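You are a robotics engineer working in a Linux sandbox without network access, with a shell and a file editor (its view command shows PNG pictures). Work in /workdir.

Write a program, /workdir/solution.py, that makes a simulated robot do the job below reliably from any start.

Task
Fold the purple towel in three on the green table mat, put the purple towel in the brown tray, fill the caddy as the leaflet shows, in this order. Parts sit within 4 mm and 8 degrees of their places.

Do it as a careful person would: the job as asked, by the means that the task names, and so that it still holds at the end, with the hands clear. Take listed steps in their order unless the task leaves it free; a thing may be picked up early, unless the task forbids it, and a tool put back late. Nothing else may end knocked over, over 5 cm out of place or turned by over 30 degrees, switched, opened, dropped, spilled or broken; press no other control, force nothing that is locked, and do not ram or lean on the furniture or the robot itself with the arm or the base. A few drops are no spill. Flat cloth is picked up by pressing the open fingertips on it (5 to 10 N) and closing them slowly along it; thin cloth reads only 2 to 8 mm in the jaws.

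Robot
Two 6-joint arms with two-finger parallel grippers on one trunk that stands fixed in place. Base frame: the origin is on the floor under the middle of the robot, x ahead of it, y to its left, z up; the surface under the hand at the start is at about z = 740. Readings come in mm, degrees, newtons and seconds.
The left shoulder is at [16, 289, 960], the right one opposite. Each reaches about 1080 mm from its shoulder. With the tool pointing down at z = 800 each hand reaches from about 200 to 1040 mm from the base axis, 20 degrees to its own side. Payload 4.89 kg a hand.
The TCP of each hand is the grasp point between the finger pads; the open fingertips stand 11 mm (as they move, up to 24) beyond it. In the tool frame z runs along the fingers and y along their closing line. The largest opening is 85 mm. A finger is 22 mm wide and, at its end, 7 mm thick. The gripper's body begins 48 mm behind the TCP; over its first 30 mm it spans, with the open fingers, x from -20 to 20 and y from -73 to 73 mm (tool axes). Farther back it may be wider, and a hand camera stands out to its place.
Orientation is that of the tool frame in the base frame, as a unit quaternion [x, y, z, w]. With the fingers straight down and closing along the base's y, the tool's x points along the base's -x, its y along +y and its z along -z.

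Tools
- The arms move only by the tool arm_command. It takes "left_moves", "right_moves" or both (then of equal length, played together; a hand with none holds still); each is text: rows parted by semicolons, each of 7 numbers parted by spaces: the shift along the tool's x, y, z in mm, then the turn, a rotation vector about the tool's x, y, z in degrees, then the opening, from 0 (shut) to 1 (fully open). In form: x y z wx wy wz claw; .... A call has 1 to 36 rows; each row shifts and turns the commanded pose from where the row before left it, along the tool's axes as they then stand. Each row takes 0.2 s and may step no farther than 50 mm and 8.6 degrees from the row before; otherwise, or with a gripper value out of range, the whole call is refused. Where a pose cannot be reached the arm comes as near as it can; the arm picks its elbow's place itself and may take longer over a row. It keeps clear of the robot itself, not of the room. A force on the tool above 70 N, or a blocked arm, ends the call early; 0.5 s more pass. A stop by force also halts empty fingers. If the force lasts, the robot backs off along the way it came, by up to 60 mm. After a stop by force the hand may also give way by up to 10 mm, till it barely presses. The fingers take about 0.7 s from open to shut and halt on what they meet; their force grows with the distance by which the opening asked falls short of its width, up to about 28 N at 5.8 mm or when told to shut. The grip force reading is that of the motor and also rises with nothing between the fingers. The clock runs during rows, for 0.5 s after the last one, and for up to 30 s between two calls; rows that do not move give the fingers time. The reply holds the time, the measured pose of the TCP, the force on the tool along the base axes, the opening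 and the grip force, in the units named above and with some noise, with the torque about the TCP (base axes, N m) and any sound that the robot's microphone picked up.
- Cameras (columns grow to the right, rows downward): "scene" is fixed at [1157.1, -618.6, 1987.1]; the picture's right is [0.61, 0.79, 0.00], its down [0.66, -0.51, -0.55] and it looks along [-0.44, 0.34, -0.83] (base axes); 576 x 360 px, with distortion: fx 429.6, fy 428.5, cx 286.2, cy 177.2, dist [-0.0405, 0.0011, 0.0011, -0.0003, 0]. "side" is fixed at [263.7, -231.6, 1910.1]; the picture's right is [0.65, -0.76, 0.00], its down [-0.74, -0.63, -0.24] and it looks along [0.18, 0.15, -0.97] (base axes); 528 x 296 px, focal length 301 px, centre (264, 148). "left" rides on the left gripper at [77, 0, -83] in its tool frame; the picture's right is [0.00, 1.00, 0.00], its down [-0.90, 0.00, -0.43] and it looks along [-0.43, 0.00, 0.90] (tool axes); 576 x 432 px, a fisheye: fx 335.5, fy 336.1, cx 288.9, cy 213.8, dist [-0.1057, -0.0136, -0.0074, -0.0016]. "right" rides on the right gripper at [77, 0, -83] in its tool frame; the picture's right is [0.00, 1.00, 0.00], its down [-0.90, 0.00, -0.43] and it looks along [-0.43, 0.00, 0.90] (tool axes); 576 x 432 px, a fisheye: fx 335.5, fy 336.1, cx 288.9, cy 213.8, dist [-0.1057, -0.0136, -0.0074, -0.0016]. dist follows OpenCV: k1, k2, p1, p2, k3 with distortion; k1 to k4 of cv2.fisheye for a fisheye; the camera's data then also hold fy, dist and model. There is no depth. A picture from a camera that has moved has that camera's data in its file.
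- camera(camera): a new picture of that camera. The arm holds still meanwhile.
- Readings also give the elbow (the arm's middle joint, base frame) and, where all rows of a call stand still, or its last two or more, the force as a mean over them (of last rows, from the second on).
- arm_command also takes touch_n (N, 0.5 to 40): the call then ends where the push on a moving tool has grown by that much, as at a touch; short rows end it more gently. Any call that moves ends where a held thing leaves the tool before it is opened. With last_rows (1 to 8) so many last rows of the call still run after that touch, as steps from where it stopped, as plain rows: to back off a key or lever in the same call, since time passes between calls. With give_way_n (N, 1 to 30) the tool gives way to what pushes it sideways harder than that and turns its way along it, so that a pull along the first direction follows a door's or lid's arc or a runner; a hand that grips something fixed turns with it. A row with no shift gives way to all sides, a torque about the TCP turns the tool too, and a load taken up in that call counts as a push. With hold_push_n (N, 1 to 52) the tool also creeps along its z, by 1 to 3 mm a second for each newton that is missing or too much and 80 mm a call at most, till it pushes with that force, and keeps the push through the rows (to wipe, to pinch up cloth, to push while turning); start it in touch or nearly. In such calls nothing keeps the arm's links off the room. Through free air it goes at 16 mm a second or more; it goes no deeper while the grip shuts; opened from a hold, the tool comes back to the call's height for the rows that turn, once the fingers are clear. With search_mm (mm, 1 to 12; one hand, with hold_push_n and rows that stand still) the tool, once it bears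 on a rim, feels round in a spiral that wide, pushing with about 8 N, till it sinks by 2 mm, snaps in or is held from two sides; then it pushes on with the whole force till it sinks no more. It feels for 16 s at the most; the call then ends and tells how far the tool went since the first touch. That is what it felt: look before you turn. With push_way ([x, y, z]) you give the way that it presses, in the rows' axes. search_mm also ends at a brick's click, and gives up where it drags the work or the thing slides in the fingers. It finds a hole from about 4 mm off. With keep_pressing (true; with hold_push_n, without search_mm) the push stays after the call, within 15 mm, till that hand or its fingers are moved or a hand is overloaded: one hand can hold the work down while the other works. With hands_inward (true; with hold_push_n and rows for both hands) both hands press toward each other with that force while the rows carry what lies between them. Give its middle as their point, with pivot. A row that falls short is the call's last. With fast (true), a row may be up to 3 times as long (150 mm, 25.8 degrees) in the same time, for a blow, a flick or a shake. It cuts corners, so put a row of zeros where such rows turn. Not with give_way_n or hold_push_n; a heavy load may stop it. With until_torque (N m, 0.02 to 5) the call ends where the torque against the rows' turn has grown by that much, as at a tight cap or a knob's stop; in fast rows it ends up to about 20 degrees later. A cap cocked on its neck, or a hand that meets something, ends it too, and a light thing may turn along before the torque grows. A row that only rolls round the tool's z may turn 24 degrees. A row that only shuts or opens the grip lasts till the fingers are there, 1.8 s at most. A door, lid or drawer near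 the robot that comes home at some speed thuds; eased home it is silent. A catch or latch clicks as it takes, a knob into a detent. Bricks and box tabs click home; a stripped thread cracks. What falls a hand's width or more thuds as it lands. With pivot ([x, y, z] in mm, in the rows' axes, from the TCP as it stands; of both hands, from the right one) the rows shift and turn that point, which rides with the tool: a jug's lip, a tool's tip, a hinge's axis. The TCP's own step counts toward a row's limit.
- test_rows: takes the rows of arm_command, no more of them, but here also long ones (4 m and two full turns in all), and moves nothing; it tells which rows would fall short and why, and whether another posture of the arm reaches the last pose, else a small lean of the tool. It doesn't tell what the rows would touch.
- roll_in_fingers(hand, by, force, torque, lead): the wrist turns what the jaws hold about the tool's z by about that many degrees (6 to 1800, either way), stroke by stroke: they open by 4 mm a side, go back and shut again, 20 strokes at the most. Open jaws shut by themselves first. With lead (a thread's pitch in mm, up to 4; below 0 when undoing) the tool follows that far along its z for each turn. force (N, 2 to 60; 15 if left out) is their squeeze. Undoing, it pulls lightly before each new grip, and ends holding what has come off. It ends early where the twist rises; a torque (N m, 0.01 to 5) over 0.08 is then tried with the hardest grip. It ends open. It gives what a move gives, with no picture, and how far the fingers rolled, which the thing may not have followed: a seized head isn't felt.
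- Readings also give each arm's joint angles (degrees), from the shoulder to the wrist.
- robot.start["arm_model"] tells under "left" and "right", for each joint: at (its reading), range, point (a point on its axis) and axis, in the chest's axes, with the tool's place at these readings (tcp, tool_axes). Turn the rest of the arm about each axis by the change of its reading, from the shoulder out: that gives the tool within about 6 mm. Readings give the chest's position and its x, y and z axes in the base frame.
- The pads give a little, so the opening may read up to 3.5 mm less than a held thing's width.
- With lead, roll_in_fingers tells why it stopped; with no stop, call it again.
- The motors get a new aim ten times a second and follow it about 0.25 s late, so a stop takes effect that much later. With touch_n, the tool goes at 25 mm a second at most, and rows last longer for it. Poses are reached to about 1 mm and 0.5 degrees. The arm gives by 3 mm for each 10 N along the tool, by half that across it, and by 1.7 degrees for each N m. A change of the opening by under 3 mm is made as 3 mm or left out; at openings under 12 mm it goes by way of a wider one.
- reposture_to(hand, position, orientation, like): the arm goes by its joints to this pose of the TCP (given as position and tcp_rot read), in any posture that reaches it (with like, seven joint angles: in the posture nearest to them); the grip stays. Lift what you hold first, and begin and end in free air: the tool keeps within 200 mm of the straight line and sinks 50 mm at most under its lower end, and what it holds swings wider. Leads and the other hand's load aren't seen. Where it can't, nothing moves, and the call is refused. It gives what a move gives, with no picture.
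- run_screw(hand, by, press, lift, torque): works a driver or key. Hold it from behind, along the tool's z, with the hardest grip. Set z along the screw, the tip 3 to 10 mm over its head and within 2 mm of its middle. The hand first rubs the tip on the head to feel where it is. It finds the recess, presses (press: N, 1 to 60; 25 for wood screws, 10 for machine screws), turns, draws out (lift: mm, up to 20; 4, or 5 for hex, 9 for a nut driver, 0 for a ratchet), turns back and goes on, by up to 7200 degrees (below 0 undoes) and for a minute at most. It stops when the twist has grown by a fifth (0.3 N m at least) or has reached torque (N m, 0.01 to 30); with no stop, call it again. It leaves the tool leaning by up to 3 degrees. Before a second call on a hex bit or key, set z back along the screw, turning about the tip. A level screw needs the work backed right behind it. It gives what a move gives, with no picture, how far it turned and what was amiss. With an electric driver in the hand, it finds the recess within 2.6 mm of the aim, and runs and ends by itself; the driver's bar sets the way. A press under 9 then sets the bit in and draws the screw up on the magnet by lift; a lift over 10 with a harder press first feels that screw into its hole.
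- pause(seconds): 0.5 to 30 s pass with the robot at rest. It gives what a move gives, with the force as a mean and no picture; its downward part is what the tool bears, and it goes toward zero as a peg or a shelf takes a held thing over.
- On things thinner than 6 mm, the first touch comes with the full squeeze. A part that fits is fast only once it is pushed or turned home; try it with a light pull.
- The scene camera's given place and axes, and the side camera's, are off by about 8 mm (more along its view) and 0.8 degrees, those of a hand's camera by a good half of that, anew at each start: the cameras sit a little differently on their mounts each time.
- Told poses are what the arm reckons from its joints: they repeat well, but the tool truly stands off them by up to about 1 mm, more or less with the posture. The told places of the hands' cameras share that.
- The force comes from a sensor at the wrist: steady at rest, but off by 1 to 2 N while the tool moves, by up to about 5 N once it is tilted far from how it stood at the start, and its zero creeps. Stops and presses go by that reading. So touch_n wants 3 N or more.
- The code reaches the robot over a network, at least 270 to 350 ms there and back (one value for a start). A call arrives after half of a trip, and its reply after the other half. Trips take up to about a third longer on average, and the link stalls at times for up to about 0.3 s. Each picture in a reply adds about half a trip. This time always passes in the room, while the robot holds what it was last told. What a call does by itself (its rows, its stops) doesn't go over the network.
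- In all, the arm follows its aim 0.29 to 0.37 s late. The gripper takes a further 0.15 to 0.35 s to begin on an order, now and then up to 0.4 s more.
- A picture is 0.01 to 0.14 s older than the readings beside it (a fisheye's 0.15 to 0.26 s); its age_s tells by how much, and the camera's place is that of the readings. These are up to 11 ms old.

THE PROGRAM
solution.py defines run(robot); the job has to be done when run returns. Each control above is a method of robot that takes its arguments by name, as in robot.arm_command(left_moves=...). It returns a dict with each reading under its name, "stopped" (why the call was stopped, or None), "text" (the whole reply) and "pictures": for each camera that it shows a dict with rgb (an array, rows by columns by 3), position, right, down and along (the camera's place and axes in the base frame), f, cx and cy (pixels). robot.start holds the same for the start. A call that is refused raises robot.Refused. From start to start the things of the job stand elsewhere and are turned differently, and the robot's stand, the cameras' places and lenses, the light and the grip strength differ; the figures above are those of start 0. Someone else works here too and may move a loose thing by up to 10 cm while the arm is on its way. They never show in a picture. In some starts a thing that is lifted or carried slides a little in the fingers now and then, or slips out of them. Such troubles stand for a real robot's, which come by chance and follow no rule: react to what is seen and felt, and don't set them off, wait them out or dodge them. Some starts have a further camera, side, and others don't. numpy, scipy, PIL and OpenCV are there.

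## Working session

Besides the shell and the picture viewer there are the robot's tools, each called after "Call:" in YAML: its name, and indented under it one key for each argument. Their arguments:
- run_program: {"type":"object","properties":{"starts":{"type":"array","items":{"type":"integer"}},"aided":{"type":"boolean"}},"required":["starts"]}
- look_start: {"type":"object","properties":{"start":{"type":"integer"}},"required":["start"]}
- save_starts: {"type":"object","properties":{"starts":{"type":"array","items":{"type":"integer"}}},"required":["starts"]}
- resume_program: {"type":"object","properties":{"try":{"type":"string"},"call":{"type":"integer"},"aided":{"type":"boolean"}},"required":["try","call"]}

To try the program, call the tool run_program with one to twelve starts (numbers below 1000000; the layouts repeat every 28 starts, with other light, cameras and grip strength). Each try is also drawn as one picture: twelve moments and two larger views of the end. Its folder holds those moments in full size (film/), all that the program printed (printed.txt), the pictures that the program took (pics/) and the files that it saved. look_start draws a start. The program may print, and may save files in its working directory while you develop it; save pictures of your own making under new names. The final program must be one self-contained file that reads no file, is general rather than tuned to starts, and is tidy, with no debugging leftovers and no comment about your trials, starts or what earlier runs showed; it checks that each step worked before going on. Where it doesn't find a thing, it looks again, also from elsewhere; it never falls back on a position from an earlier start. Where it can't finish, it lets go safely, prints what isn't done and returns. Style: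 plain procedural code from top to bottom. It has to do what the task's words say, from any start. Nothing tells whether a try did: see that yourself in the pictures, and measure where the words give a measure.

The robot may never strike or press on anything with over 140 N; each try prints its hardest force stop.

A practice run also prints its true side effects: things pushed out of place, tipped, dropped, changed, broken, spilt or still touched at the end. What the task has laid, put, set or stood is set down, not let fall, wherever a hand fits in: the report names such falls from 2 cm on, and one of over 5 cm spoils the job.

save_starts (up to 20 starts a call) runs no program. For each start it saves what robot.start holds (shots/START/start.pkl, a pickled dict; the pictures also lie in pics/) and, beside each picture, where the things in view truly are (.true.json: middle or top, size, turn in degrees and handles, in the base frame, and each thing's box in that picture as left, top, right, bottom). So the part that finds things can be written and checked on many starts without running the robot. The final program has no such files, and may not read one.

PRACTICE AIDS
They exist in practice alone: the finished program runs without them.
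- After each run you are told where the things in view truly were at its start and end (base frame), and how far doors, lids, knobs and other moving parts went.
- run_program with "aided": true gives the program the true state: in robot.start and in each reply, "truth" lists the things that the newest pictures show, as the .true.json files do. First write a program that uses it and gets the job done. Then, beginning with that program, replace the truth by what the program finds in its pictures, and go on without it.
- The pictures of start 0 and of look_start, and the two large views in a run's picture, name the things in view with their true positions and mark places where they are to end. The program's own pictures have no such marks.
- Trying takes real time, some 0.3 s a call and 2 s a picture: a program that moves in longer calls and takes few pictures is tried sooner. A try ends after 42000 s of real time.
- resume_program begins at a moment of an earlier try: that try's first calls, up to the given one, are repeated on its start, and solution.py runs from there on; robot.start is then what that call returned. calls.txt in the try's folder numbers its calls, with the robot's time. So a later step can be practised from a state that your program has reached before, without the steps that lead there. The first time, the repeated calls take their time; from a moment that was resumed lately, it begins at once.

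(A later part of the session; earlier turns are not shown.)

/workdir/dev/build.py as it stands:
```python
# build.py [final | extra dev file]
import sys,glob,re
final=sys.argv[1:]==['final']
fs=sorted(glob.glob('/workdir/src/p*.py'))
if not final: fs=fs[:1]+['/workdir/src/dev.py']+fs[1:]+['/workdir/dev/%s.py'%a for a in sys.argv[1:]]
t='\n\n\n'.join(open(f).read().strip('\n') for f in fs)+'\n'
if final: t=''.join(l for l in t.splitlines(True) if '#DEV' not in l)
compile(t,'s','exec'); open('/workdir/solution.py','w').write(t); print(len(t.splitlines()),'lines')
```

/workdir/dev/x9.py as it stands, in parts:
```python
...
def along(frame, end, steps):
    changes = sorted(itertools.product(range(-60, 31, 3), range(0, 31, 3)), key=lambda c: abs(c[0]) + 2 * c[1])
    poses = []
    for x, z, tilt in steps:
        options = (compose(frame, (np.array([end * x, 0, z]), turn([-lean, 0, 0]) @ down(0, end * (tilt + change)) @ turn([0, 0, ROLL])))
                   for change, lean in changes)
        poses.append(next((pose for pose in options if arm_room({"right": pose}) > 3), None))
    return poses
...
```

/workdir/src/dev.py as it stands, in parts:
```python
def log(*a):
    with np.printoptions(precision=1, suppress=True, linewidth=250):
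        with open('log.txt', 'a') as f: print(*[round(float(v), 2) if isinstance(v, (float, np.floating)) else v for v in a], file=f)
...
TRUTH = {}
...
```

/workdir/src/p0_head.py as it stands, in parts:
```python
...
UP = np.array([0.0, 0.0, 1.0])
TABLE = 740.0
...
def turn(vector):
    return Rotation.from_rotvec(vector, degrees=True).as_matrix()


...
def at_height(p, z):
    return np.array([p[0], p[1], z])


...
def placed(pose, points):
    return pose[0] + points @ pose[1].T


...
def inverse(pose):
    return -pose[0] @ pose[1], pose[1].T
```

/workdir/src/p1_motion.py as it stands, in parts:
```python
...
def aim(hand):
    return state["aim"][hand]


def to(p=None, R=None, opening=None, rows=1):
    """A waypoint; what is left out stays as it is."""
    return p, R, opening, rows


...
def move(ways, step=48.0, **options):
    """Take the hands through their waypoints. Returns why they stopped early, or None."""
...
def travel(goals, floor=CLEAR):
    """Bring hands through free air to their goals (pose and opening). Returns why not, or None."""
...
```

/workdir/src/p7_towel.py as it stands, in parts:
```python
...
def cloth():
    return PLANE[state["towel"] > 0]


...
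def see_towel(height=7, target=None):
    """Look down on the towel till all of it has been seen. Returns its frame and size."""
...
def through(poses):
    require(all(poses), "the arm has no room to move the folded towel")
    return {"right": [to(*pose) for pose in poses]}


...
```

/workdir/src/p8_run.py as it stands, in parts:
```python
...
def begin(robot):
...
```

```bash
cd /workdir && cat src/p6_parts.py; cat dev/ed.py
```

```text
# ---------------------------------------------------------------- room round the gripper

def bodies(*left_out):
    return np.vstack([placed(pose, MODELS[name]["body"]) for name, pose in state["things"].items()
                      if name not in left_out])


def hand_gap(pose, opening, points):
    """The least distance from the gripper to any of these points."""
    boxes = gripper_boxes(opening)
    near = placed(inverse(pose), points[np.linalg.norm(points - pose[0], axis=1) < 190])
    outside = np.maximum(boxes[:, :1] - near, near - boxes[:, 1:])
    return (np.linalg.norm(outside.clip(0), axis=2) + outside.max(2).clip(None, 0)).min(initial=99)


def gripper_points(pose, opening):
    return placed(pose, np.vstack([grid(*(np.linspace(low, high, int((high - low) / 10) + 2) for low, high in box.T))
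                                   for box in gripper_boxes(opening)]))


def height_above_table(pose, opening):
    return pose[0][2] + (gripper_boxes(opening) * pose[1][2]).min(1).sum(1).min() - TABLE


def backed(pose, distance):
    return pose[0] - distance * pose[1][:, 2], pose[1]


def hover(pose):
    """The pose from which the hand comes straight in."""
    return backed(pose, max(70, (CLEAR - pose[0][2]) / -pose[1][2, 2]))


def cheapest(options, hands, name, passed=()):
    """Of options (cost, tool pose, width, opening, ...) the best one with room for arm and gripper, and its hand."""
    everything, loose = bodies(name), bodies(name, "board", *passed)
    best, least = (None, None), np.inf
    for option in sorted(options, key=lambda option: option[0]):
        cost, pose, closed, opening = option[:4]
        if cost >= least:
            break
        for hand in hands:
            room = min(arm_room({hand: p, other(hand): rest_pose(other(hand))}) for p in (pose, hover(pose)))
            if room < 0 or height_above_table(pose, closed) < 1 or hand_gap(pose, closed, everything) < 0.5:
                continue
            gap = min(hand_gap(backed(pose, distance), opening, loose) for distance in (0, 35, 70))
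            total = cost + 60 * (hand != hands[0]) + 3 * max(0, 14 - gap) + 0.5 * max(0, 20 - room)
            if gap > 2 and total < least:
                best, least = (hand, option), total
    return best


# ---------------------------------------------------------------- picking up

def stands(pose):
    return pose[1][2, 2] > 0.7


def grasps(name, pose=None):
    """Ways to take a part as it lies, or in another pose: (cost, tool pose, width between the pads, opening)."""
    pose = pose or state["things"][name]
    across, axis = pose[1][:, 1], pose[1][:, 2]
    leans = {0: 0, 12: 15, -12: 15, 25: 40, -25: 40}
    if name not in RINGS:
        sides = [(across, 52)] if name == "drainer" else [(across, 36), (pose[1][:, 0], 56)]
        holds = [(placed(pose, (9 if name == "drainer" else 6) * UP), axis, sign * y, closed, leans)
                 for y, closed in sides for sign in (1, -1)]
    elif stands(pose):
        holds = [(placed(pose, 30 * UP), axis, turn(yaw * axis) @ across, 26, leans) for yaw in range(0, 360, 15)]
    else:
        y = unit(np.cross(UP, axis))
        up = np.cross(axis, y)
        leans = {50: 0, 42: 10, 25: 160, 0: 150, -25: 160}
        holds = [(placed(pose, 32 * UP) - depth * up, up, sign * y, 26,
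                  {sign * lean: cost + 5 * (8 - depth) for lean, cost in leans.items()})
                 for sign in (1, -1) for depth in (8, 4)]
    options = []
    for tips, up, y, closed, leans in holds:
        for lean, cost in leans.items():
            z = turn(lean * y) @ -up
            R = np.c_[np.cross(y, z), y, z]
            p = tips + 11 * abs(np.sin(np.radians(lean))) * up - tip_reach(closed) * z
            cost += 0.08 * abs(heading(-R[:, 0]) + 20) + 0.3 * closed
            cost += 80 * sum(angle_between(y, tried) < 25 for place, tried in state["failed"][name]
                             if np.linalg.norm(place - pose[0]) < 10)
            options += [(cost + extra, (p, R), closed, closed + spare) for spare, extra in ((22, 0), (10, 15), (4, 90))]
    return options


def reach_in(name, hand, pose, opening):
    """Come along the fingers to a grasp, if the part still lies there. True if they got round it untouched."""
    part = state["things"][name]
    depth = tip_reach(opening) - placed(inverse(pose), placed(part, MODELS[name]["body"]))[:, 2].min()
    if travel({hand: (*hover(pose), opening)}) or move({hand: [to(*backed(pose, depth + 22))]}, 16):
        return False
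    settle([hand])
    seen, share = fit([picture(hand)], MODELS[name], part, np.eye(6, 2) * 2, (5, 2.5, 1.2))
    log("   last look", share, seen[0] - part[0])  #DEV
    if share < 0.3 or np.linalg.norm(seen[0] - part[0]) > 4:
        return False
    touched = move({hand: [to(*backed(pose, 8)), to(*pose, rows=4)]}, 5, touch_n=5)
    return not touched or (pose[0] - measured(hand)[0]) @ pose[1][:, 2] < 3


def withdraw(hand, opening):
    """Open the fingers that far and draw them straight out."""
    pose = aim(hand)[:2]
    move({hand: [to(opening=opening), to(rows=2), to(*backed(pose, 12), rows=3), to(*hover(pose))]}, 25)


def squared_grip(name, grip):
    """A part's pose in the tool frame once the pads have centred and squared it."""
    p, R = grip
    centre = MODELS[name]["body"].mean(0)
    if name in RINGS:
        R = turn(swing(R[:, 2], unit(R[:, 2] * (1, 0, 1)))) @ R
    else:
        side = R[:, abs(R[1]).argmax()]
        R = turn(swing(side, np.array([0, np.sign(side[1]), 0]))) @ R
    return placed(grip, centre) * (1, 0, 1) - R @ centre, R


def pick(name):
    """Take a part. Returns the hand, the part's pose in its tool frame and its width there; or None."""
    hand, option = cheapest(grasps(name), HANDS, name)
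    if not hand:
        return None
    log("PICK", name, hand, option[0], option[1][1][:, 2], heading(-option[1][1][:, 0]), option[2:])  #DEV
    make_way(hand)
    yaw = heading(np.cross(option[1][1][:, 1], UP))
    views = look(hand, middle(name), 200, yaw, -30) + look(hand, middle(name), 190, yaw, 8)
    expected = middle(name)
    if not track(views, name):
        search(name, expected)
        return None
    hand, option = cheapest(grasps(name), [hand], name)
    if not hand or np.linalg.norm(middle(name) - expected) > 25:
        return None
    _, pose, closed, opening = option
    around = reach_in(name, hand, pose, opening)
    if around:
        move({hand: [to(opening=closed + 4, rows=2), to(opening=closed - 9, rows=4), to(rows=3)]})
    if not around or not closed - 5 < width(hand) < closed + 2:
        log("GRASP FAILED", around, width(hand))  #DEV
        state["failed"][name].append((state["things"][name][0], pose[1][:, 1]))
        withdraw(hand, opening)
        return None
    state["held"][hand] = name
    return hand, squared_grip(name, compose(inverse(measured(hand)), state["things"][name])), closed


# ---------------------------------------------------------------- putting down

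def homes(name):
    """The poses that the leaflet gives a part, with their costs."""
    caddy = state["things"]["caddy"]
    if name in RINGS:
        return [(0, compose(caddy, (RINGS[name] - SOCKET_DEPTH * UP, turn(yaw * UP)))) for yaw in range(0, 360, 15)]
    return [(0, compose(caddy, (RECESS + 16 * (name == "soap") * UP, turn(yaw * UP)))) for yaw in (0, 180)]


def in_the_way(points):
    return state["lanes"].query(points)[0].min() < 10


def free_spots(name, rest=LEVEL_POSE):
    """Poses with room to park a part, on the board or on the table beside it, with their costs; the best first."""
    board, body = state["things"]["board"], placed(rest, MODELS[name]["body"])
    neighbours, radius = cKDTree(bodies(name, "board")[:, :2]), np.linalg.norm(body[:, :2], axis=1).max()
    envelope = np.vstack([circle(radius + 4, z) for z in (0, body[:, 2].max())])
    spots = []
    for spot in grid(range(-130, 131, 13), range(-156, 157, 13), [0]):
        inside = min(155 - abs(spot[0]), 90 - abs(spot[1]))
        p = placed(board, spot + 8 * UP * (inside > 0))
        room = neighbours.query(p[:2])[0] - radius
        flat = inside > 6 + 0.7 * radius or inside < -8 - radius
        if flat and room > 14 and not in_the_way(p + envelope):
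            if min(arm_room({"left": (p + 45 * UP, down(yaw))}) for yaw in (-90, 0)) > 10:
                off_board = (inside < 0) * (12 if p[1] > board[0][1] else 60)
                spots.append((max(0, 45 - room) + 0.03 * np.linalg.norm(p - middle(name)) + off_board, p))
    return [(cost, compose((p, turn(yaw * UP)), rest)) for cost, p in sorted(spots, key=lambda spot: spot[0])[:40]
            for yaw in range(0, 360, 30)]


def handier_spots(name):
    """Poses to lay a lying bottle in, from which it can be taken aslant and stood up."""
    R, lying = state["things"][name][1], MODELS[name]["patterns"][-1][0]
    R = turn(-heading(R[:, 2]) * UP) @ R
    spots = free_spots(name, (lying[0], turn(swing(R[:, 2], lying[1][:, 2])) @ R))
    handy = ((cost, pose) for cost, pose in spots
             if cheapest([option for option in grasps(name, pose) if option[0] < 100], ["left"], name)[0])
    return list(itertools.islice(handy, 30))


def parking_place(name, hold):
    return (choose_place(name, *hold, free_spots(name)) or choose_place(name, *hold, handier_spots(name))
            or state["things"][name])


def choose_place(name, hand, grip, closed, targets, passed=()):
    """The best of these poses for a held part, and the opening to let it go with."""
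    options = []
    for cost, target in targets:
        pose = compose(target, inverse(grip))
        lean = angle_between(pose[1][:, 2], -UP)
        cost += 0.2 * lean + 0.05 * np.linalg.norm(turn_vector(aim(hand)[1].T @ pose[1]))
        if lean < 53:
            options.append((cost, pose, closed, closed + 10, target))
    option = cheapest(options, [hand], name, passed)[1]
    return option and option[4]


def carry(name, hand, grip, goal):
    """Bring a held part to a pose, no higher than it takes to pass over the others. True if it's still held."""
    goals, others, held = {hand: (*goal, aim(hand)[2])}, bodies(name), placed(grip, MODELS[name]["body"])
    tree, squeezed = cKDTree(others), width(hand)
    for floor in np.arange(aim(hand)[0][2] + 25, CLEAR + 60, 10):
        routes = plan_travel(goals, floor)
        if routes and all(tree.query(placed(pose, held))[0].min() > 16 and hand_gap(pose, squeezed, others) > 10
                          and placed(pose, held)[:, 2].min() > TABLE + 22 for pose in routes[hand][1:]):
            break
    return not travel(goals, floor) and width(hand) > squeezed - 3


def without_parts(view):
    """A view with the parts blanked out."""
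    hidden = np.any([silhouette(view, placed(pose, MODELS[name]["body"]))
                     for name, pose in state["things"].items() if name in PARTS], axis=0)
    return dict(view, rgb=np.where(hidden[..., None], np.float32(np.nan), view["rgb"]))


def caddy_stayed(views):
    """Whether the caddy still stands about where it stood; if so, its place is brought up to date."""
    found, share = fit([without_parts(view) for view in views], MODELS["caddy"], state["things"]["caddy"],
                       np.diag([2, 2, 0.01, 0.01, 0.01, 1]), (6, 4, 2, 1))
    log("   caddy again", share, found[0] - state["things"]["caddy"][0]); log_found("caddy", found)  #DEV
    return share > 0.4 and note("caddy", found)


def seen_in_hand(view, name, tool, grip):
    """The pose of a held part, which may have slid down or turned between the pads."""
    (p, R), (x, y, z), pads = compose(tool, grip), tool[1].T, backed(tool, -12)[0]
    lever = np.radians(np.cross(y, p - pads))
    freedom = np.c_[np.r_[x, 0, 0, 0], np.r_[0.3 * y, 0, 0, 0], np.r_[2 * z, 0, 0, 0], np.r_[2 * lever, 2 * y]]
    fits = [fit([view], MODELS[name], compose((pads - slid * UP, turn(angle * y)), (p - pads, R)), freedom, (5, 3, 1.5, 0.8))
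            for slid, angle in ((0, 0), (6, 0), (12, 0), (0, 15), (0, -15))]
    seen, share = max(fits, key=lambda result: result[1] + 0.15 * (result is fits[0]))
    log("   in hand", share, (seen[0] - p) @ tool[1], turn_vector(seen[1] @ R.T) @ tool[1]); log_found(name, (p, R), "felt"); log_found(name, seen, "seen")  #DEV
    return seen if share > 0.45 and np.linalg.norm(seen[0] - p) > 1.2 else (p, R)


def recheck(name, hand, grip, target, at_home):
    """Look at the part in the fingers and at the caddy under it. Returns grip and target, or None if amiss."""
    settle([hand])
    view, tool, caddy = picture(hand), measured(hand), state["things"]["caddy"]
    note(name, seen_in_hand(view, name, tool, grip))
    if at_home and not caddy_stayed([view]):
        return None
    return compose(inverse(tool), state["things"][name]), compose(state["things"]["caddy"], compose(inverse(caddy), target))


def set_down(name, hand, grip, closed, target, at_home):
    """Lower the held part till it bears on its place, feeling for the seat if it lands on a rim, and let go."""
    pose = compose(target, inverse(grip))
    normal = state["things"]["caddy"][1][:, 2] if at_home else UP
    rim = at_home * (SOCKET_DEPTH if name in RINGS else 4.5 * (name == "drainer"))
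    move({hand: [to(pose[0] + (rim + 7) * normal, pose[1], rows=2), to(rows=2)]}, 14)
    touched = move({hand: [to(pose[0] - (3 if at_home else 9) * normal)]}, 2, touch_n=4)
    high = (measured(hand)[0] - pose[0]) @ normal
    log("   set down", bool(touched), high)  #DEV
    if touched and rim and high > 0.6 * rim:
        move({hand: [to(rows=3)]}, hold_push_n=6, search_mm=4, push_way=list(-normal @ pose[1]))
        log("   searched", (measured(hand)[0] - pose[0]))  #DEV
    state["things"][name] = compose(measured(hand), grip)
    move({hand: [to(measured(hand)[0] + 0.2 * normal)]})
    withdraw(hand, closed + (3.5 if at_home and name == "drainer" else 10))
    state["held"][hand] = None


def shift_part(name, to_home):
    """One attempt to bring a part home or to a free spot. True if it was set down in the caddy.

    A lying bottle is first stood on a free spot.
    """
    hold = pick(name)
    if not hold:
        return False
    hand, grip, closed = hold
    target = to_home and stands(state["things"][name]) and choose_place(name, *hold, homes(name), ("caddy", "drainer"))
    for at_home in (True, False)[not target:]:
        target = target if at_home else parking_place(name, hold)
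        pose = compose(target, inverse(grip))
        log("PLACE", name, at_home, target[0], pose[1][:, 2], heading(-pose[1][:, 0]))  #DEV
        if not carry(name, hand, grip, (pose[0] + 28 * UP, pose[1])):
            break
        checked = recheck(name, hand, grip, target, at_home)
        if checked:
            set_down(name, hand, checked[0], closed, checked[1], at_home)
            return at_home
    log("CARRY FAILED")  #DEV
    state["things"][name] = compose(measured(hand), grip)
    let_go(hand)
    return False


def let_go(hand):
    """Set down whatever the hand holds, open it and raise it."""
    if state["held"][hand] and width(hand) > aim(hand)[2] + 2:
        move({hand: [to(at_height(aim(hand)[0], TABLE + 20))]}, 4, touch_n=5)
    withdraw(hand, min(85, width(hand) + 16))
    state["held"][hand] = None


def first_to_move(name):
    """A part itself if it can be taken as it lies, or else the nearest loose neighbour that can."""
    distances = {part: np.linalg.norm(middle(part) - middle(name)) for part in PARTS
                 if part in state["things"] and (part == name or part not in state["home"])}
    near = sorted((part for part in distances if distances[part] < 130), key=distances.get)
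    part = next((part for part in near if cheapest(grasps(part), HANDS, part)[0]), None)
    require(part, f"no hand gets round the {TITLES.get(name, name)}")
    return part


def clear(lanes):
    """Park the parts that lie at these points, the tall ones first."""
    state["lanes"] = cKDTree(lanes)
    for _ in range(12):
        names = [name for name in reversed(PARTS) if name in state["things"]
                 and in_the_way(placed(state["things"][name], MODELS[name]["body"]))]
        log("CLEAR", names)  #DEV
        if not names:
            return
        shift_part(first_to_move(max(names, key=lambda name: middle(name)[2])), False)
    require(False, "the parts that are in the way could not be put aside")


# ---------------------------------------------------------------- filling the caddy

def is_home(views, name):
    """Whether these views show a part where the leaflet has it."""
    model, home = MODELS[name], homes(name)[0][1]
    above_rim = dict(model, pieces=model["pieces"][name in RINGS:])
    freedom = np.diag([3, 3, 3, 0.5, 0.5, 0.1] if name in RINGS else [3, 3, 3, 4, 4, 5])
    seen, share = fit(views, above_rim, home, freedom, (5, 3, 1.5))
    p, R = compose(inverse(home), seen)
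    log("   home?", name, share, p, turn_vector(R)); log_found(name, seen, "seated")  #DEV
    sits = share > 0.5 and np.hypot(p[0], p[1]) < 3.2 and abs(p[2]) < 3.5 and np.linalg.norm(turn_vector(R)) < 5
    return sits and note(name, seen)


def see_caddy():
    """Look at the caddy from two sides, wherever it stands by now. Returns the views."""
    views = caddy_views()
    if views and caddy_stayed(views):
        return views
    if not track(views, "caddy"):
        search("caddy", middle("caddy"))
    views = caddy_views()
    track(views, "caddy", 20)
    return views


def fill_caddy():
    """Put in one part after the other, and after each see which of them sit in their places."""
    see_caddy()
    clear(gripper_points(compose(state["things"]["caddy"], (RECESS + 30 * UP, down())), 62))
    for _ in range(18):
        name = next(name for name in PARTS if name not in state["home"])
        if name not in state["things"]:
            search(name, middle("board"))
        part = first_to_move(name)
        if shift_part(part, part == name):
            views = see_caddy()
            state["home"] = {part for part in state["home"] | {name} if is_home(views, part)}
            if "soap" in state["home"] or name == "soap":
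                state["home"].add("drainer")  # hidden under the soap
            if len(state["home"]) == len(PARTS):
                return
    require(False, f"the {TITLES.get(name, name)} does not sit in its place")
def sub(f,a,b,c=1):
    f='/workdir/src/'+f+'.py'; s=open(f).read(); assert a in s,(f,a); open(f,'w').write(s.replace(a,b,c))
def cut(f,a,b,new):
    f='/workdir/src/'+f+'.py'; s=open(f).read(); i=s.index(a); j=s.index(b,i) if b else len(s); open(f,'w').write(s[:i]+new+s[j:])
```

View /workdir/start0/pics/000_scene.png

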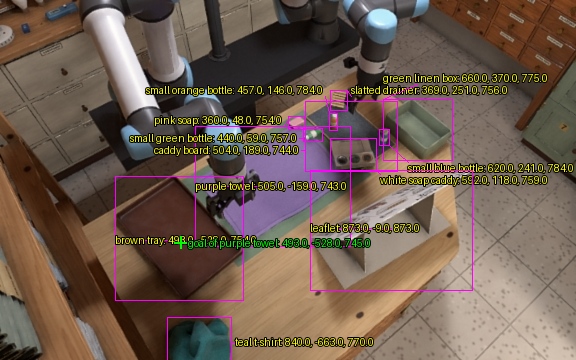

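```bash
cd /workdir && cat > dev/x10.py <<'EOF'
def shape():
    t = TRUTH['purple towel']; h = np.array(t['corners']); log('SHAPE', np.sort(np.linalg.norm(h - np.roll(h, 1, 0), axis=1)).astype(int), t['top_z'], t['lies_open']); log("PIC")
def smooth(end, tray, inset, force):
    x, y, _ = placed(inverse(tray), cloth()).T
    hold = np.percentile(end * x, 98) - inset
    here = y[abs(end * x - hold) < 10]
    breadth = np.ptp(y[abs(end * x - hold + 200) < 10])
    stroke = (breadth - np.ptp(here)) / 2
    log("SMOOTH", breadth, np.ptp(here))
    for side in (1, -1):
        start = side * (np.max(side * here) - 16)
        frames = [(placed(tray, np.array([0, start + side * s, 0])), tray[1]) for s in (0, stroke + 6)]
        above, near, touching = along(frames[0], end, [(hold, z, 0) for z in (110, 80, 35)])
        travel({"right": (*above, 12.0)}, TABLE + 110)
        move(through([near]), 20)
        move(through([touching]), 5, touch_n=4)
        move({"right": [to(rows=4), to(aim("right")[0] + frames[1][0] - frames[0][0])]}, 5, hold_push_n=force)
        move({"right": [to(at_height(aim("right")[0], TABLE + 110))]}, 30)
def run(robot):
    begin(robot)
    p = aim('right')[0]
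    see_towel(20, at_height(p, TABLE)); shape()
    t = TRUTH['brown tray']; R = turn(t['yaw'] * UP)
    tray = at_height(t['centre'], TABLE), turn(((t['yaw'] + 45) % 90 - 45) * UP)
    end = np.sign(placed(inverse(tray), p)[0])
    for inset in (30, 30):
        smooth(end, tray, inset, 5)
        see_towel(20); shape()
EOF
python3 dev/build.py x10; cat dev/shot.py; ls dev; ls *.png 2>/dev/null | head -50
```

```text
1598 lines
# shot.py out cols scale marker back rundirs... : the picture(s) taken `back` views before each log line with marker
import sys,pickle,cv2,numpy as np,re
out,cols,scale,marker,back=sys.argv[1],int(sys.argv[2]),float(sys.argv[3]),sys.argv[4],int(sys.argv[5])
ims=[]
for d in sys.argv[6:]:
    n=0
    for l in open(d+'/log.txt'):
        if l.startswith('   view'): n=int(l.split()[1])
        elif re.search(marker,l):
            try: im=cv2.imdecode(pickle.load(open('%s/v%03d.pkl'%(d,n-back),'rb'))['pic']['png'],1)
            except FileNotFoundError: continue
            im=cv2.resize(im,None,fx=scale,fy=scale,interpolation=cv2.INTER_AREA)
            cv2.putText(im,d.split('/')[-1]+' v%d'%(n-back),(2,12),0,0.4,(0,255,255),1); ims.append(im)
h=max(i.shape[0] for i in ims);w=max(i.shape[1] for i in ims)
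M=np.zeros(((len(ims)+cols-1)//cols*h,min(cols,len(ims))*w,3),np.uint8)
for k,i in enumerate(ims): M[k//cols*h:k//cols*h+i.shape[0],k%cols*w:k%cols*w+i.shape[1]]=i
cv2.imwrite(out,M)
an7.py
build.py
collect.py
e1.py
e2.py
e3.py
e4.py
e5.py
e6.py
e7.py
ed.py
edges.py
hangroom.py
homes.py
inhand.py
kin.py
l9.sh
last.sh
lib0.py
ll.sh
lying.py
mont.py
pinch2.py
pinches.py
shot.py
slides.py
soapset.py
summ.py
summ2.py
t_fold.py
t_parts.py
t_towel.py
tb.py
tb2.py
tl.sh
track.py
tt.py
tv1.py
v.py
vl.py
vs.py
x1.py
x10.py
x2.py
x3.py
x4.py
x5.py
x6.py
x7.py
x8.py
x9.py
```

Call:
resume_program:
  try: "039_start16"
  call: 162
  aided: true

```text
start 16: the program ran to its end; ended at 497 s after 36 calls; force stops 0; side effects: none; picture: runs/043_start16/film.png
truly, at the start (base frame, mm): purple towel middle [555.0, -109.0, 743.0], its own corners [[399.0, -333.0, 744.0], [697.0, -336.0, 743.0], [705.0, 106.0, 745.0], [407.0, 109.0, 742.0]], 100% lying open; green table mat top [555.0, -110.0, 740.0], turned -90.0 degrees; tray top [540.0, -508.0, 745.0], turned -94.0 degrees; white soap caddy middle [647.0, 152.0, 759.0], turned -85.0 degrees; slatted drainer middle [405.0, 286.0, 756.0], turned 102.0 degrees; pink soap middle [422.0, 180.0, 757.0], turned 0.0 degrees; small orange bottle middle [540.0, 152.0, 784.0], turned -107.0 degrees; small green bottle middle [413.0, 98.0, 781.0], turned 20.0 degrees; small blue bottle middle [604.0, 263.0, 784.0], turned -64.0 degrees; green linen box middle [634.0, 424.0, 775.0], turned -87.0 degrees; caddy board middle [540.0, 235.0, 744.0], turned -90.0 degrees; brown tray middle [540.0, -508.0, 754.0], turned -94.0 degrees; leaflet middle [912.0, 57.0, 873.0], turned -90.0 degrees
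truly, at the end (base frame, mm): purple towel middle [533.0, -503.0, 761.0], its own corners [[395.0, -458.0, 748.0], [676.0, -470.0, 764.0], [666.0, -562.0, 756.0], [394.0, -535.0, 754.0]], 28% lying open; green table mat top [555.0, -110.0, 740.0], turned -90.0 degrees; tray top [540.0, -508.0, 745.0], turned -94.0 degrees; white soap caddy middle [647.0, 152.0, 759.0], turned -85.0 degrees; slatted drainer middle [405.0, 286.0, 756.0], turned 102.0 degrees; pink soap middle [422.0, 180.0, 757.0], turned 0.0 degrees; small orange bottle middle [540.0, 152.0, 784.0], turned -107.0 degrees; small green bottle middle [514.0, 222.0, 784.0], turned 19.0 degrees; small blue bottle middle [604.0, 263.0, 784.0], turned -64.0 degrees; green linen box middle [634.0, 424.0, 775.0], turned -87.0 degrees; caddy board middle [540.0, 235.0, 744.0], turned -90.0 degrees; brown tray middle [540.0, -508.0, 754.0], turned -94.0 degrees; banded pack of pillowcases middle [478.0, -886.0, 967.0], turned 179.0 degrees; banded pack of pillowcases middle [478.0, -886.0, 932.0], turned -178.0 degrees
```

Call:
resume_program:
  try: "039_start21"
  call: 142
  aided: true

```text
start 21: the program ran to its end; ended at 440 s after 34 calls; force stops 0; side effects: none; picture: runs/044_start21/film.png
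truly, at the start (base frame, mm): purple towel middle [555.0, -159.0, 743.0], its own corners [[399.0, -383.0, 744.0], [697.0, -386.0, 743.0], [705.0, 56.0, 745.0], [407.0, 59.0, 743.0]], 100% lying open; green table mat top [555.0, -160.0, 740.0], turned -90.0 degrees; tray top [568.0, -557.0, 745.0], turned -76.0 degrees; white soap caddy middle [695.0, 164.0, 759.0], turned 159.0 degrees; slatted drainer middle [422.0, 225.0, 756.0], turned -90.0 degrees; pink soap middle [570.0, 28.0, 755.0], turned -143.0 degrees; small orange bottle middle [430.0, 27.0, 781.0], turned -56.0 degrees; small green bottle middle [466.0, 148.0, 784.0], turned 159.0 degrees; small blue bottle middle [493.0, 213.0, 784.0], turned 127.0 degrees; brown tray middle [568.0, -557.0, 754.0], turned -76.0 degrees; caddy board middle [540.0, 185.0, 744.0], turned -90.0 degrees; green linen box middle [710.0, 370.0, 775.0], turned -90.0 degrees
truly, at the end (base frame, mm): purple towel middle [562.0, -570.0, 762.0], its own corners [[408.0, -548.0, 748.0], [691.0, -478.0, 772.0], [704.0, -559.0, 766.0], [418.0, -594.0, 789.0]], 28% lying open; green table mat top [555.0, -160.0, 740.0], turned -90.0 degrees; tray top [568.0, -557.0, 745.0], turned -76.0 degrees; white soap caddy middle [695.0, 164.0, 759.0], turned 159.0 degrees; slatted drainer middle [422.0, 225.0, 756.0], turned -90.0 degrees; pink soap middle [578.0, 237.0, 757.0], turned -150.0 degrees; small orange bottle middle [539.0, 121.0, 784.0], turned -55.0 degrees; small green bottle middle [466.0, 148.0, 784.0], turned 159.0 degrees; small blue bottle middle [493.0, 213.0, 784.0], turned 127.0 degrees; green linen box middle [710.0, 370.0, 775.0], turned -90.0 degrees; brown tray middle [568.0, -557.0, 754.0], turned -76.0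 degrees; caddy board middle [540.0, 185.0, 744.0], turned -90.0 degrees; banded pack of pillowcases middle [478.0, -936.0, 967.0], turned 179.0 degrees; banded pack of pillowcases middle [478.0, -936.0, 932.0], turned -178.0 degrees; banded pack of pillowcases middle [477.0, -936.0, 897.0], turned -178.0 degrees; teal t-shirt middle [890.0, -663.0, 770.0], its own corners (two of the hem, then the upper outer ends) [[836.0, -679.0, 741.0], [848.0, -617.0, 741.0], [872.0, -567.0, 741.0], [935.0, -681.0, 741.0]], the middle of its top edge [878.0, -612.0, 773.0], 21% lying open
```

Call:
resume_program:
  try: "039_start9"
  call: 142
  aided: true

```text
start 9: the program ran to its end; ended at 447 s after 32 calls; force stops 0; side effects: none; picture: runs/045_start9/film.png
truly, at the start (base frame, mm): purple towel middle [505.0, -259.0, 743.0], its own corners [[349.0, -483.0, 744.0], [647.0, -486.0, 743.0], [655.0, -44.0, 745.0], [357.0, -41.0, 743.0]], 100% lying open; green table mat top [505.0, -260.0, 740.0], turned -90.0 degrees; tray top [506.0, -647.0, 745.0], turned -94.0 degrees; white soap caddy middle [623.0, 44.0, 759.0], turned -151.0 degrees; slatted drainer middle [337.0, 150.0, 755.0], turned -64.0 degrees; pink soap middle [361.0, -9.0, 756.0], turned -79.0 degrees; small orange bottle middle [485.0, 66.0, 784.0], turned 16.0 degrees; small green bottle middle [453.0, -68.0, 757.0], turned -16.0 degrees; small blue bottle middle [355.0, 56.0, 784.0], turned -67.0 degrees; caddy board middle [491.0, 78.0, 744.0], turned -94.0 degrees; brown tray middle [506.0, -647.0, 754.0], turned -94.0 degrees; leaflet middle [866.0, -149.0, 873.0], turned -80.0 degrees; green linen box middle [660.0, 270.0, 775.0], turned -90.0 degrees
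truly, at the end (base frame, mm): purple towel middle [502.0, -646.0, 762.0], its own corners [[362.0, -589.0, 757.0], [649.0, -593.0, 760.0], [631.0, -691.0, 755.0], [348.0, -653.0, 766.0]], 28% lying open; green table mat top [505.0, -260.0, 740.0], turned -90.0 degrees; tray top [506.0, -647.0, 745.0], turned -94.0 degrees; white soap caddy middle [623.0, 44.0, 759.0], turned -151.0 degrees; slatted drainer middle [337.0, 150.0, 755.0], turned -64.0 degrees; pink soap middle [424.0, 226.0, 749.0], turned -90.0 degrees; small orange bottle middle [485.0, 66.0, 784.0], turned 16.0 degrees; small green bottle middle [436.0, 16.0, 784.0], turned -67.0 degrees; small blue bottle middle [355.0, 56.0, 784.0], turned -67.0 degrees; brown tray middle [506.0, -647.0, 754.0], turned -94.0 degrees; green linen box middle [660.0, 270.0, 775.0], turned -90.0 degrees; banded pack of pillowcases middle [428.0, -1036.0, 967.0], turned 179.0 degrees; banded pack of pillowcases middle [428.0, -1036.0, 932.0], turned -178.0 degrees
```

```bash
cd /workdir && grep -E "SHAPE|SMOOTH" runs/04[345]_*/log.txt; python3 dev/shot.py /tmp/a.png 3 0.8 PIC 0 runs/043_start16 runs/044_start21 runs/045_start9
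```

```text
runs/043_start16/log.txt:SHAPE [ 86 140 267 286] 796.0 0.28
runs/043_start16/log.txt:SMOOTH 87.46 149.77
runs/043_start16/log.txt:SHAPE [ 85 142 267 286] 796.0 0.29
runs/043_start16/log.txt:SMOOTH 85.47 146.62
runs/043_start16/log.txt:SHAPE [ 84 139 267 286] 796.0 0.28
runs/044_start21/log.txt:SHAPE [ 82 132 279 295] 799.0 0.28
runs/044_start21/log.txt:SMOOTH 93.62 140.2
runs/044_start21/log.txt:SHAPE [ 83 133 281 291] 798.0 0.28
runs/044_start21/log.txt:SMOOTH 95.56 137.76
runs/044_start21/log.txt:SHAPE [ 83 131 281 292] 798.0 0.28
runs/045_start9/log.txt:SHAPE [ 97 133 282 285] 794.0 0.28
runs/045_start9/log.txt:SMOOTH 101.47 131.5
runs/045_start9/log.txt:SHAPE [ 96 132 282 285] 794.0 0.28
runs/045_start9/log.txt:SMOOTH 102.31 131.22
runs/045_start9/log.txt:SHAPE [ 97 133 281 287] 794.0 0.28
```

View /tmp/a.png

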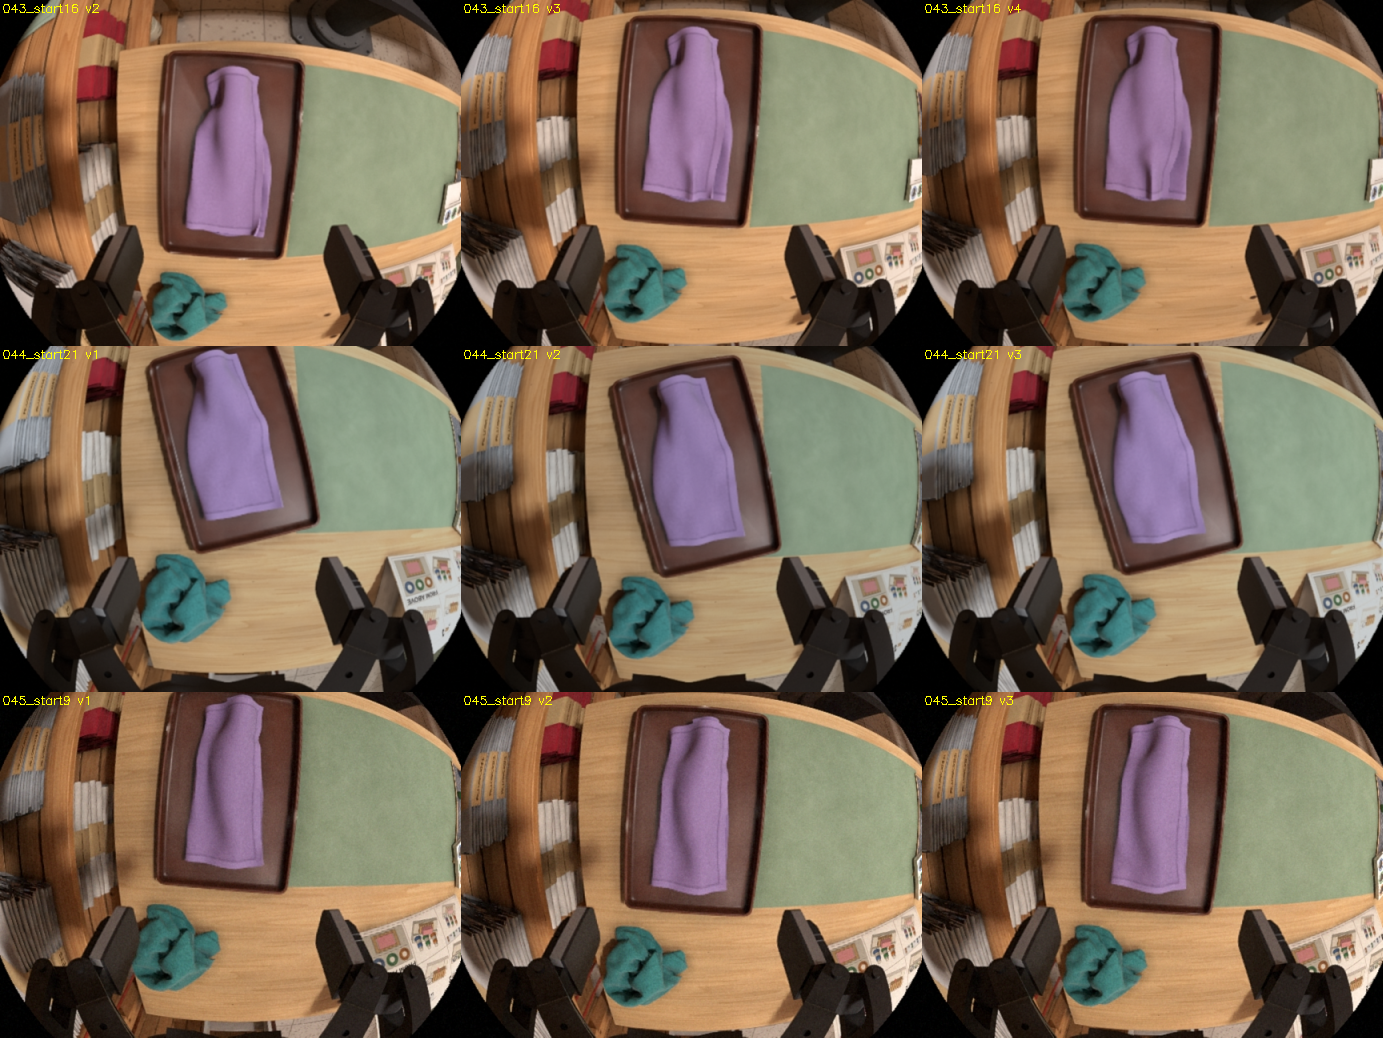

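```bash
cd /workdir && sed -i 's/end = np.sign(placed(inverse(tray), p)\[0\])/end = -1/' dev/x10.py && python3 dev/build.py x10
```

```text
1598 lines
```

Call:
resume_program:
  try: "039_start16"
  call: 162
  aided: true

```text
start 16: the program ran to its end; ended at 498 s after 36 calls; force stops 0; side effects: none; picture: runs/046_start16/film.png
truly, at the start (base frame, mm): purple towel middle [555.0, -109.0, 743.0], its own corners [[399.0, -333.0, 744.0], [697.0, -336.0, 743.0], [705.0, 106.0, 745.0], [407.0, 109.0, 742.0]], 100% lying open; green table mat top [555.0, -110.0, 740.0], turned -90.0 degrees; tray top [540.0, -508.0, 745.0], turned -94.0 degrees; white soap caddy middle [647.0, 152.0, 759.0], turned -85.0 degrees; slatted drainer middle [405.0, 286.0, 756.0], turned 102.0 degrees; pink soap middle [422.0, 180.0, 757.0], turned 0.0 degrees; small orange bottle middle [540.0, 152.0, 784.0], turned -107.0 degrees; small green bottle middle [413.0, 98.0, 781.0], turned 20.0 degrees; small blue bottle middle [604.0, 263.0, 784.0], turned -64.0 degrees; green linen box middle [634.0, 424.0, 775.0], turned -87.0 degrees; caddy board middle [540.0, 235.0, 744.0], turned -90.0 degrees; brown tray middle [540.0, -508.0, 754.0], turned -94.0 degrees; leaflet middle [912.0, 57.0, 873.0], turned -90.0 degrees
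truly, at the end (base frame, mm): purple towel middle [531.0, -502.0, 758.0], its own corners [[382.0, -438.0, 748.0], [671.0, -461.0, 780.0], [667.0, -566.0, 754.0], [382.0, -538.0, 753.0]], 32% lying open; green table mat top [555.0, -110.0, 740.0], turned -90.0 degrees; tray top [540.0, -508.0, 745.0], turned -94.0 degrees; white soap caddy middle [647.0, 152.0, 759.0], turned -85.0 degrees; slatted drainer middle [405.0, 286.0, 756.0], turned 102.0 degrees; pink soap middle [422.0, 180.0, 757.0], turned 0.0 degrees; small orange bottle middle [540.0, 152.0, 784.0], turned -107.0 degrees; small green bottle middle [514.0, 222.0, 784.0], turned 19.0 degrees; small blue bottle middle [604.0, 263.0, 784.0], turned -64.0 degrees; green linen box middle [634.0, 424.0, 775.0], turned -87.0 degrees; caddy board middle [540.0, 235.0, 744.0], turned -90.0 degrees; brown tray middle [540.0, -508.0, 754.0], turned -94.0 degrees; banded pack of pillowcases middle [478.0, -886.0, 967.0], turned 179.0 degrees; banded pack of pillowcases middle [478.0, -886.0, 932.0], turned -178.0 degrees
```

Call:
resume_program:
  try: "039_start21"
  call: 142
  aided: true

```text
start 21: the program ran to its end; ended at 441 s after 33 calls; force stops 0; side effects: none; picture: runs/047_start21/film.png
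truly, at the start (base frame, mm): purple towel middle [555.0, -159.0, 743.0], its own corners [[399.0, -383.0, 744.0], [697.0, -386.0, 743.0], [705.0, 56.0, 745.0], [407.0, 59.0, 743.0]], 100% lying open; green table mat top [555.0, -160.0, 740.0], turned -90.0 degrees; tray top [568.0, -557.0, 745.0], turned -76.0 degrees; white soap caddy middle [695.0, 164.0, 759.0], turned 159.0 degrees; slatted drainer middle [422.0, 225.0, 756.0], turned -90.0 degrees; pink soap middle [570.0, 28.0, 755.0], turned -143.0 degrees; small orange bottle middle [430.0, 27.0, 781.0], turned -56.0 degrees; small green bottle middle [466.0, 148.0, 784.0], turned 159.0 degrees; small blue bottle middle [493.0, 213.0, 784.0], turned 127.0 degrees; brown tray middle [568.0, -557.0, 754.0], turned -76.0 degrees; caddy board middle [540.0, 185.0, 744.0], turned -90.0 degrees; green linen box middle [710.0, 370.0, 775.0], turned -90.0 degrees
truly, at the end (base frame, mm): purple towel middle [558.0, -569.0, 760.0], its own corners [[396.0, -539.0, 748.0], [687.0, -474.0, 776.0], [699.0, -554.0, 763.0], [413.0, -580.0, 768.0]], 31% lying open; green table mat top [555.0, -160.0, 740.0], turned -90.0 degrees; tray top [568.0, -557.0, 745.0], turned -76.0 degrees; white soap caddy middle [695.0, 164.0, 759.0], turned 159.0 degrees; slatted drainer middle [422.0, 225.0, 756.0], turned -90.0 degrees; pink soap middle [578.0, 237.0, 757.0], turned -150.0 degrees; small orange bottle middle [539.0, 121.0, 784.0], turned -55.0 degrees; small green bottle middle [466.0, 148.0, 784.0], turned 159.0 degrees; small blue bottle middle [493.0, 213.0, 784.0], turned 127.0 degrees; green linen box middle [710.0, 370.0, 775.0], turned -90.0 degrees; brown tray middle [568.0, -557.0, 754.0], turned -76.0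 degrees; caddy board middle [540.0, 185.0, 744.0], turned -90.0 degrees; banded pack of pillowcases middle [478.0, -936.0, 967.0], turned 179.0 degrees; banded pack of pillowcases middle [478.0, -936.0, 932.0], turned -178.0 degrees; banded pack of pillowcases middle [477.0, -936.0, 897.0], turned -178.0 degrees
```

Call:
resume_program:
  try: "039_start9"
  call: 142
  aided: true

```text
start 9: the program ran to its end; ended at 452 s after 34 calls; force stops 0; side effects: none; picture: runs/048_start9/film.png
truly, at the start (base frame, mm): purple towel middle [505.0, -259.0, 743.0], its own corners [[349.0, -483.0, 744.0], [647.0, -486.0, 743.0], [655.0, -44.0, 745.0], [357.0, -41.0, 743.0]], 100% lying open; green table mat top [505.0, -260.0, 740.0], turned -90.0 degrees; tray top [506.0, -647.0, 745.0], turned -94.0 degrees; white soap caddy middle [623.0, 44.0, 759.0], turned -151.0 degrees; slatted drainer middle [337.0, 150.0, 755.0], turned -64.0 degrees; pink soap middle [361.0, -9.0, 756.0], turned -79.0 degrees; small orange bottle middle [485.0, 66.0, 784.0], turned 16.0 degrees; small green bottle middle [453.0, -68.0, 757.0], turned -16.0 degrees; small blue bottle middle [355.0, 56.0, 784.0], turned -67.0 degrees; caddy board middle [491.0, 78.0, 744.0], turned -94.0 degrees; brown tray middle [506.0, -647.0, 754.0], turned -94.0 degrees; leaflet middle [866.0, -149.0, 873.0], turned -80.0 degrees; green linen box middle [660.0, 270.0, 775.0], turned -90.0 degrees
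truly, at the end (base frame, mm): purple towel middle [501.0, -644.0, 761.0], its own corners [[356.0, -587.0, 750.0], [645.0, -588.0, 769.0], [628.0, -689.0, 754.0], [344.0, -653.0, 765.0]], 29% lying open; green table mat top [505.0, -260.0, 740.0], turned -90.0 degrees; tray top [506.0, -647.0, 745.0], turned -94.0 degrees; white soap caddy middle [623.0, 44.0, 759.0], turned -151.0 degrees; slatted drainer middle [337.0, 150.0, 755.0], turned -64.0 degrees; pink soap middle [424.0, 226.0, 749.0], turned -90.0 degrees; small orange bottle middle [485.0, 66.0, 784.0], turned 16.0 degrees; small green bottle middle [436.0, 16.0, 784.0], turned -67.0 degrees; small blue bottle middle [355.0, 56.0, 784.0], turned -67.0 degrees; brown tray middle [506.0, -647.0, 754.0], turned -94.0 degrees; green linen box middle [660.0, 270.0, 775.0], turned -90.0 degrees; banded pack of pillowcases middle [428.0, -1036.0, 967.0], turned 179.0 degrees; banded pack of pillowcases middle [428.0, -1036.0, 932.0], turned -178.0 degrees
```

```bash
cd /workdir && grep -E "SHAPE|SMOOTH" runs/04[678]_*/log.txt; python3 dev/shot.py /tmp/a.png 3 0.8 PIC 0 runs/046_start16 runs/047_start21 runs/048_start9
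```

```text
runs/046_start16/log.txt:SHAPE [ 86 140 267 286] 796.0 0.28
runs/046_start16/log.txt:SMOOTH 148.34 87.46
runs/046_start16/log.txt:SHAPE [115 141 281 297] 783.0 0.31
runs/046_start16/log.txt:SMOOTH 146.76 118.55
runs/046_start16/log.txt:SHAPE [114 140 282 300] 782.0 0.32
runs/047_start21/log.txt:SHAPE [ 82 132 279 295] 799.0 0.28
runs/047_start21/log.txt:SMOOTH 142.12 83.92
runs/047_start21/log.txt:SHAPE [108 132 282 297] 785.0 0.3
runs/047_start21/log.txt:SMOOTH 143.09 109.63
runs/047_start21/log.txt:SHAPE [110 132 283 299] 781.0 0.31
runs/048_start9/log.txt:SHAPE [ 97 133 282 285] 794.0 0.28
runs/048_start9/log.txt:SMOOTH 126.53 100.17
runs/048_start9/log.txt:SHAPE [107 132 281 288] 789.0 0.29
runs/048_start9/log.txt:SMOOTH 128.39 114.56
runs/048_start9/log.txt:SHAPE [107 132 281 289] 788.0 0.29
```

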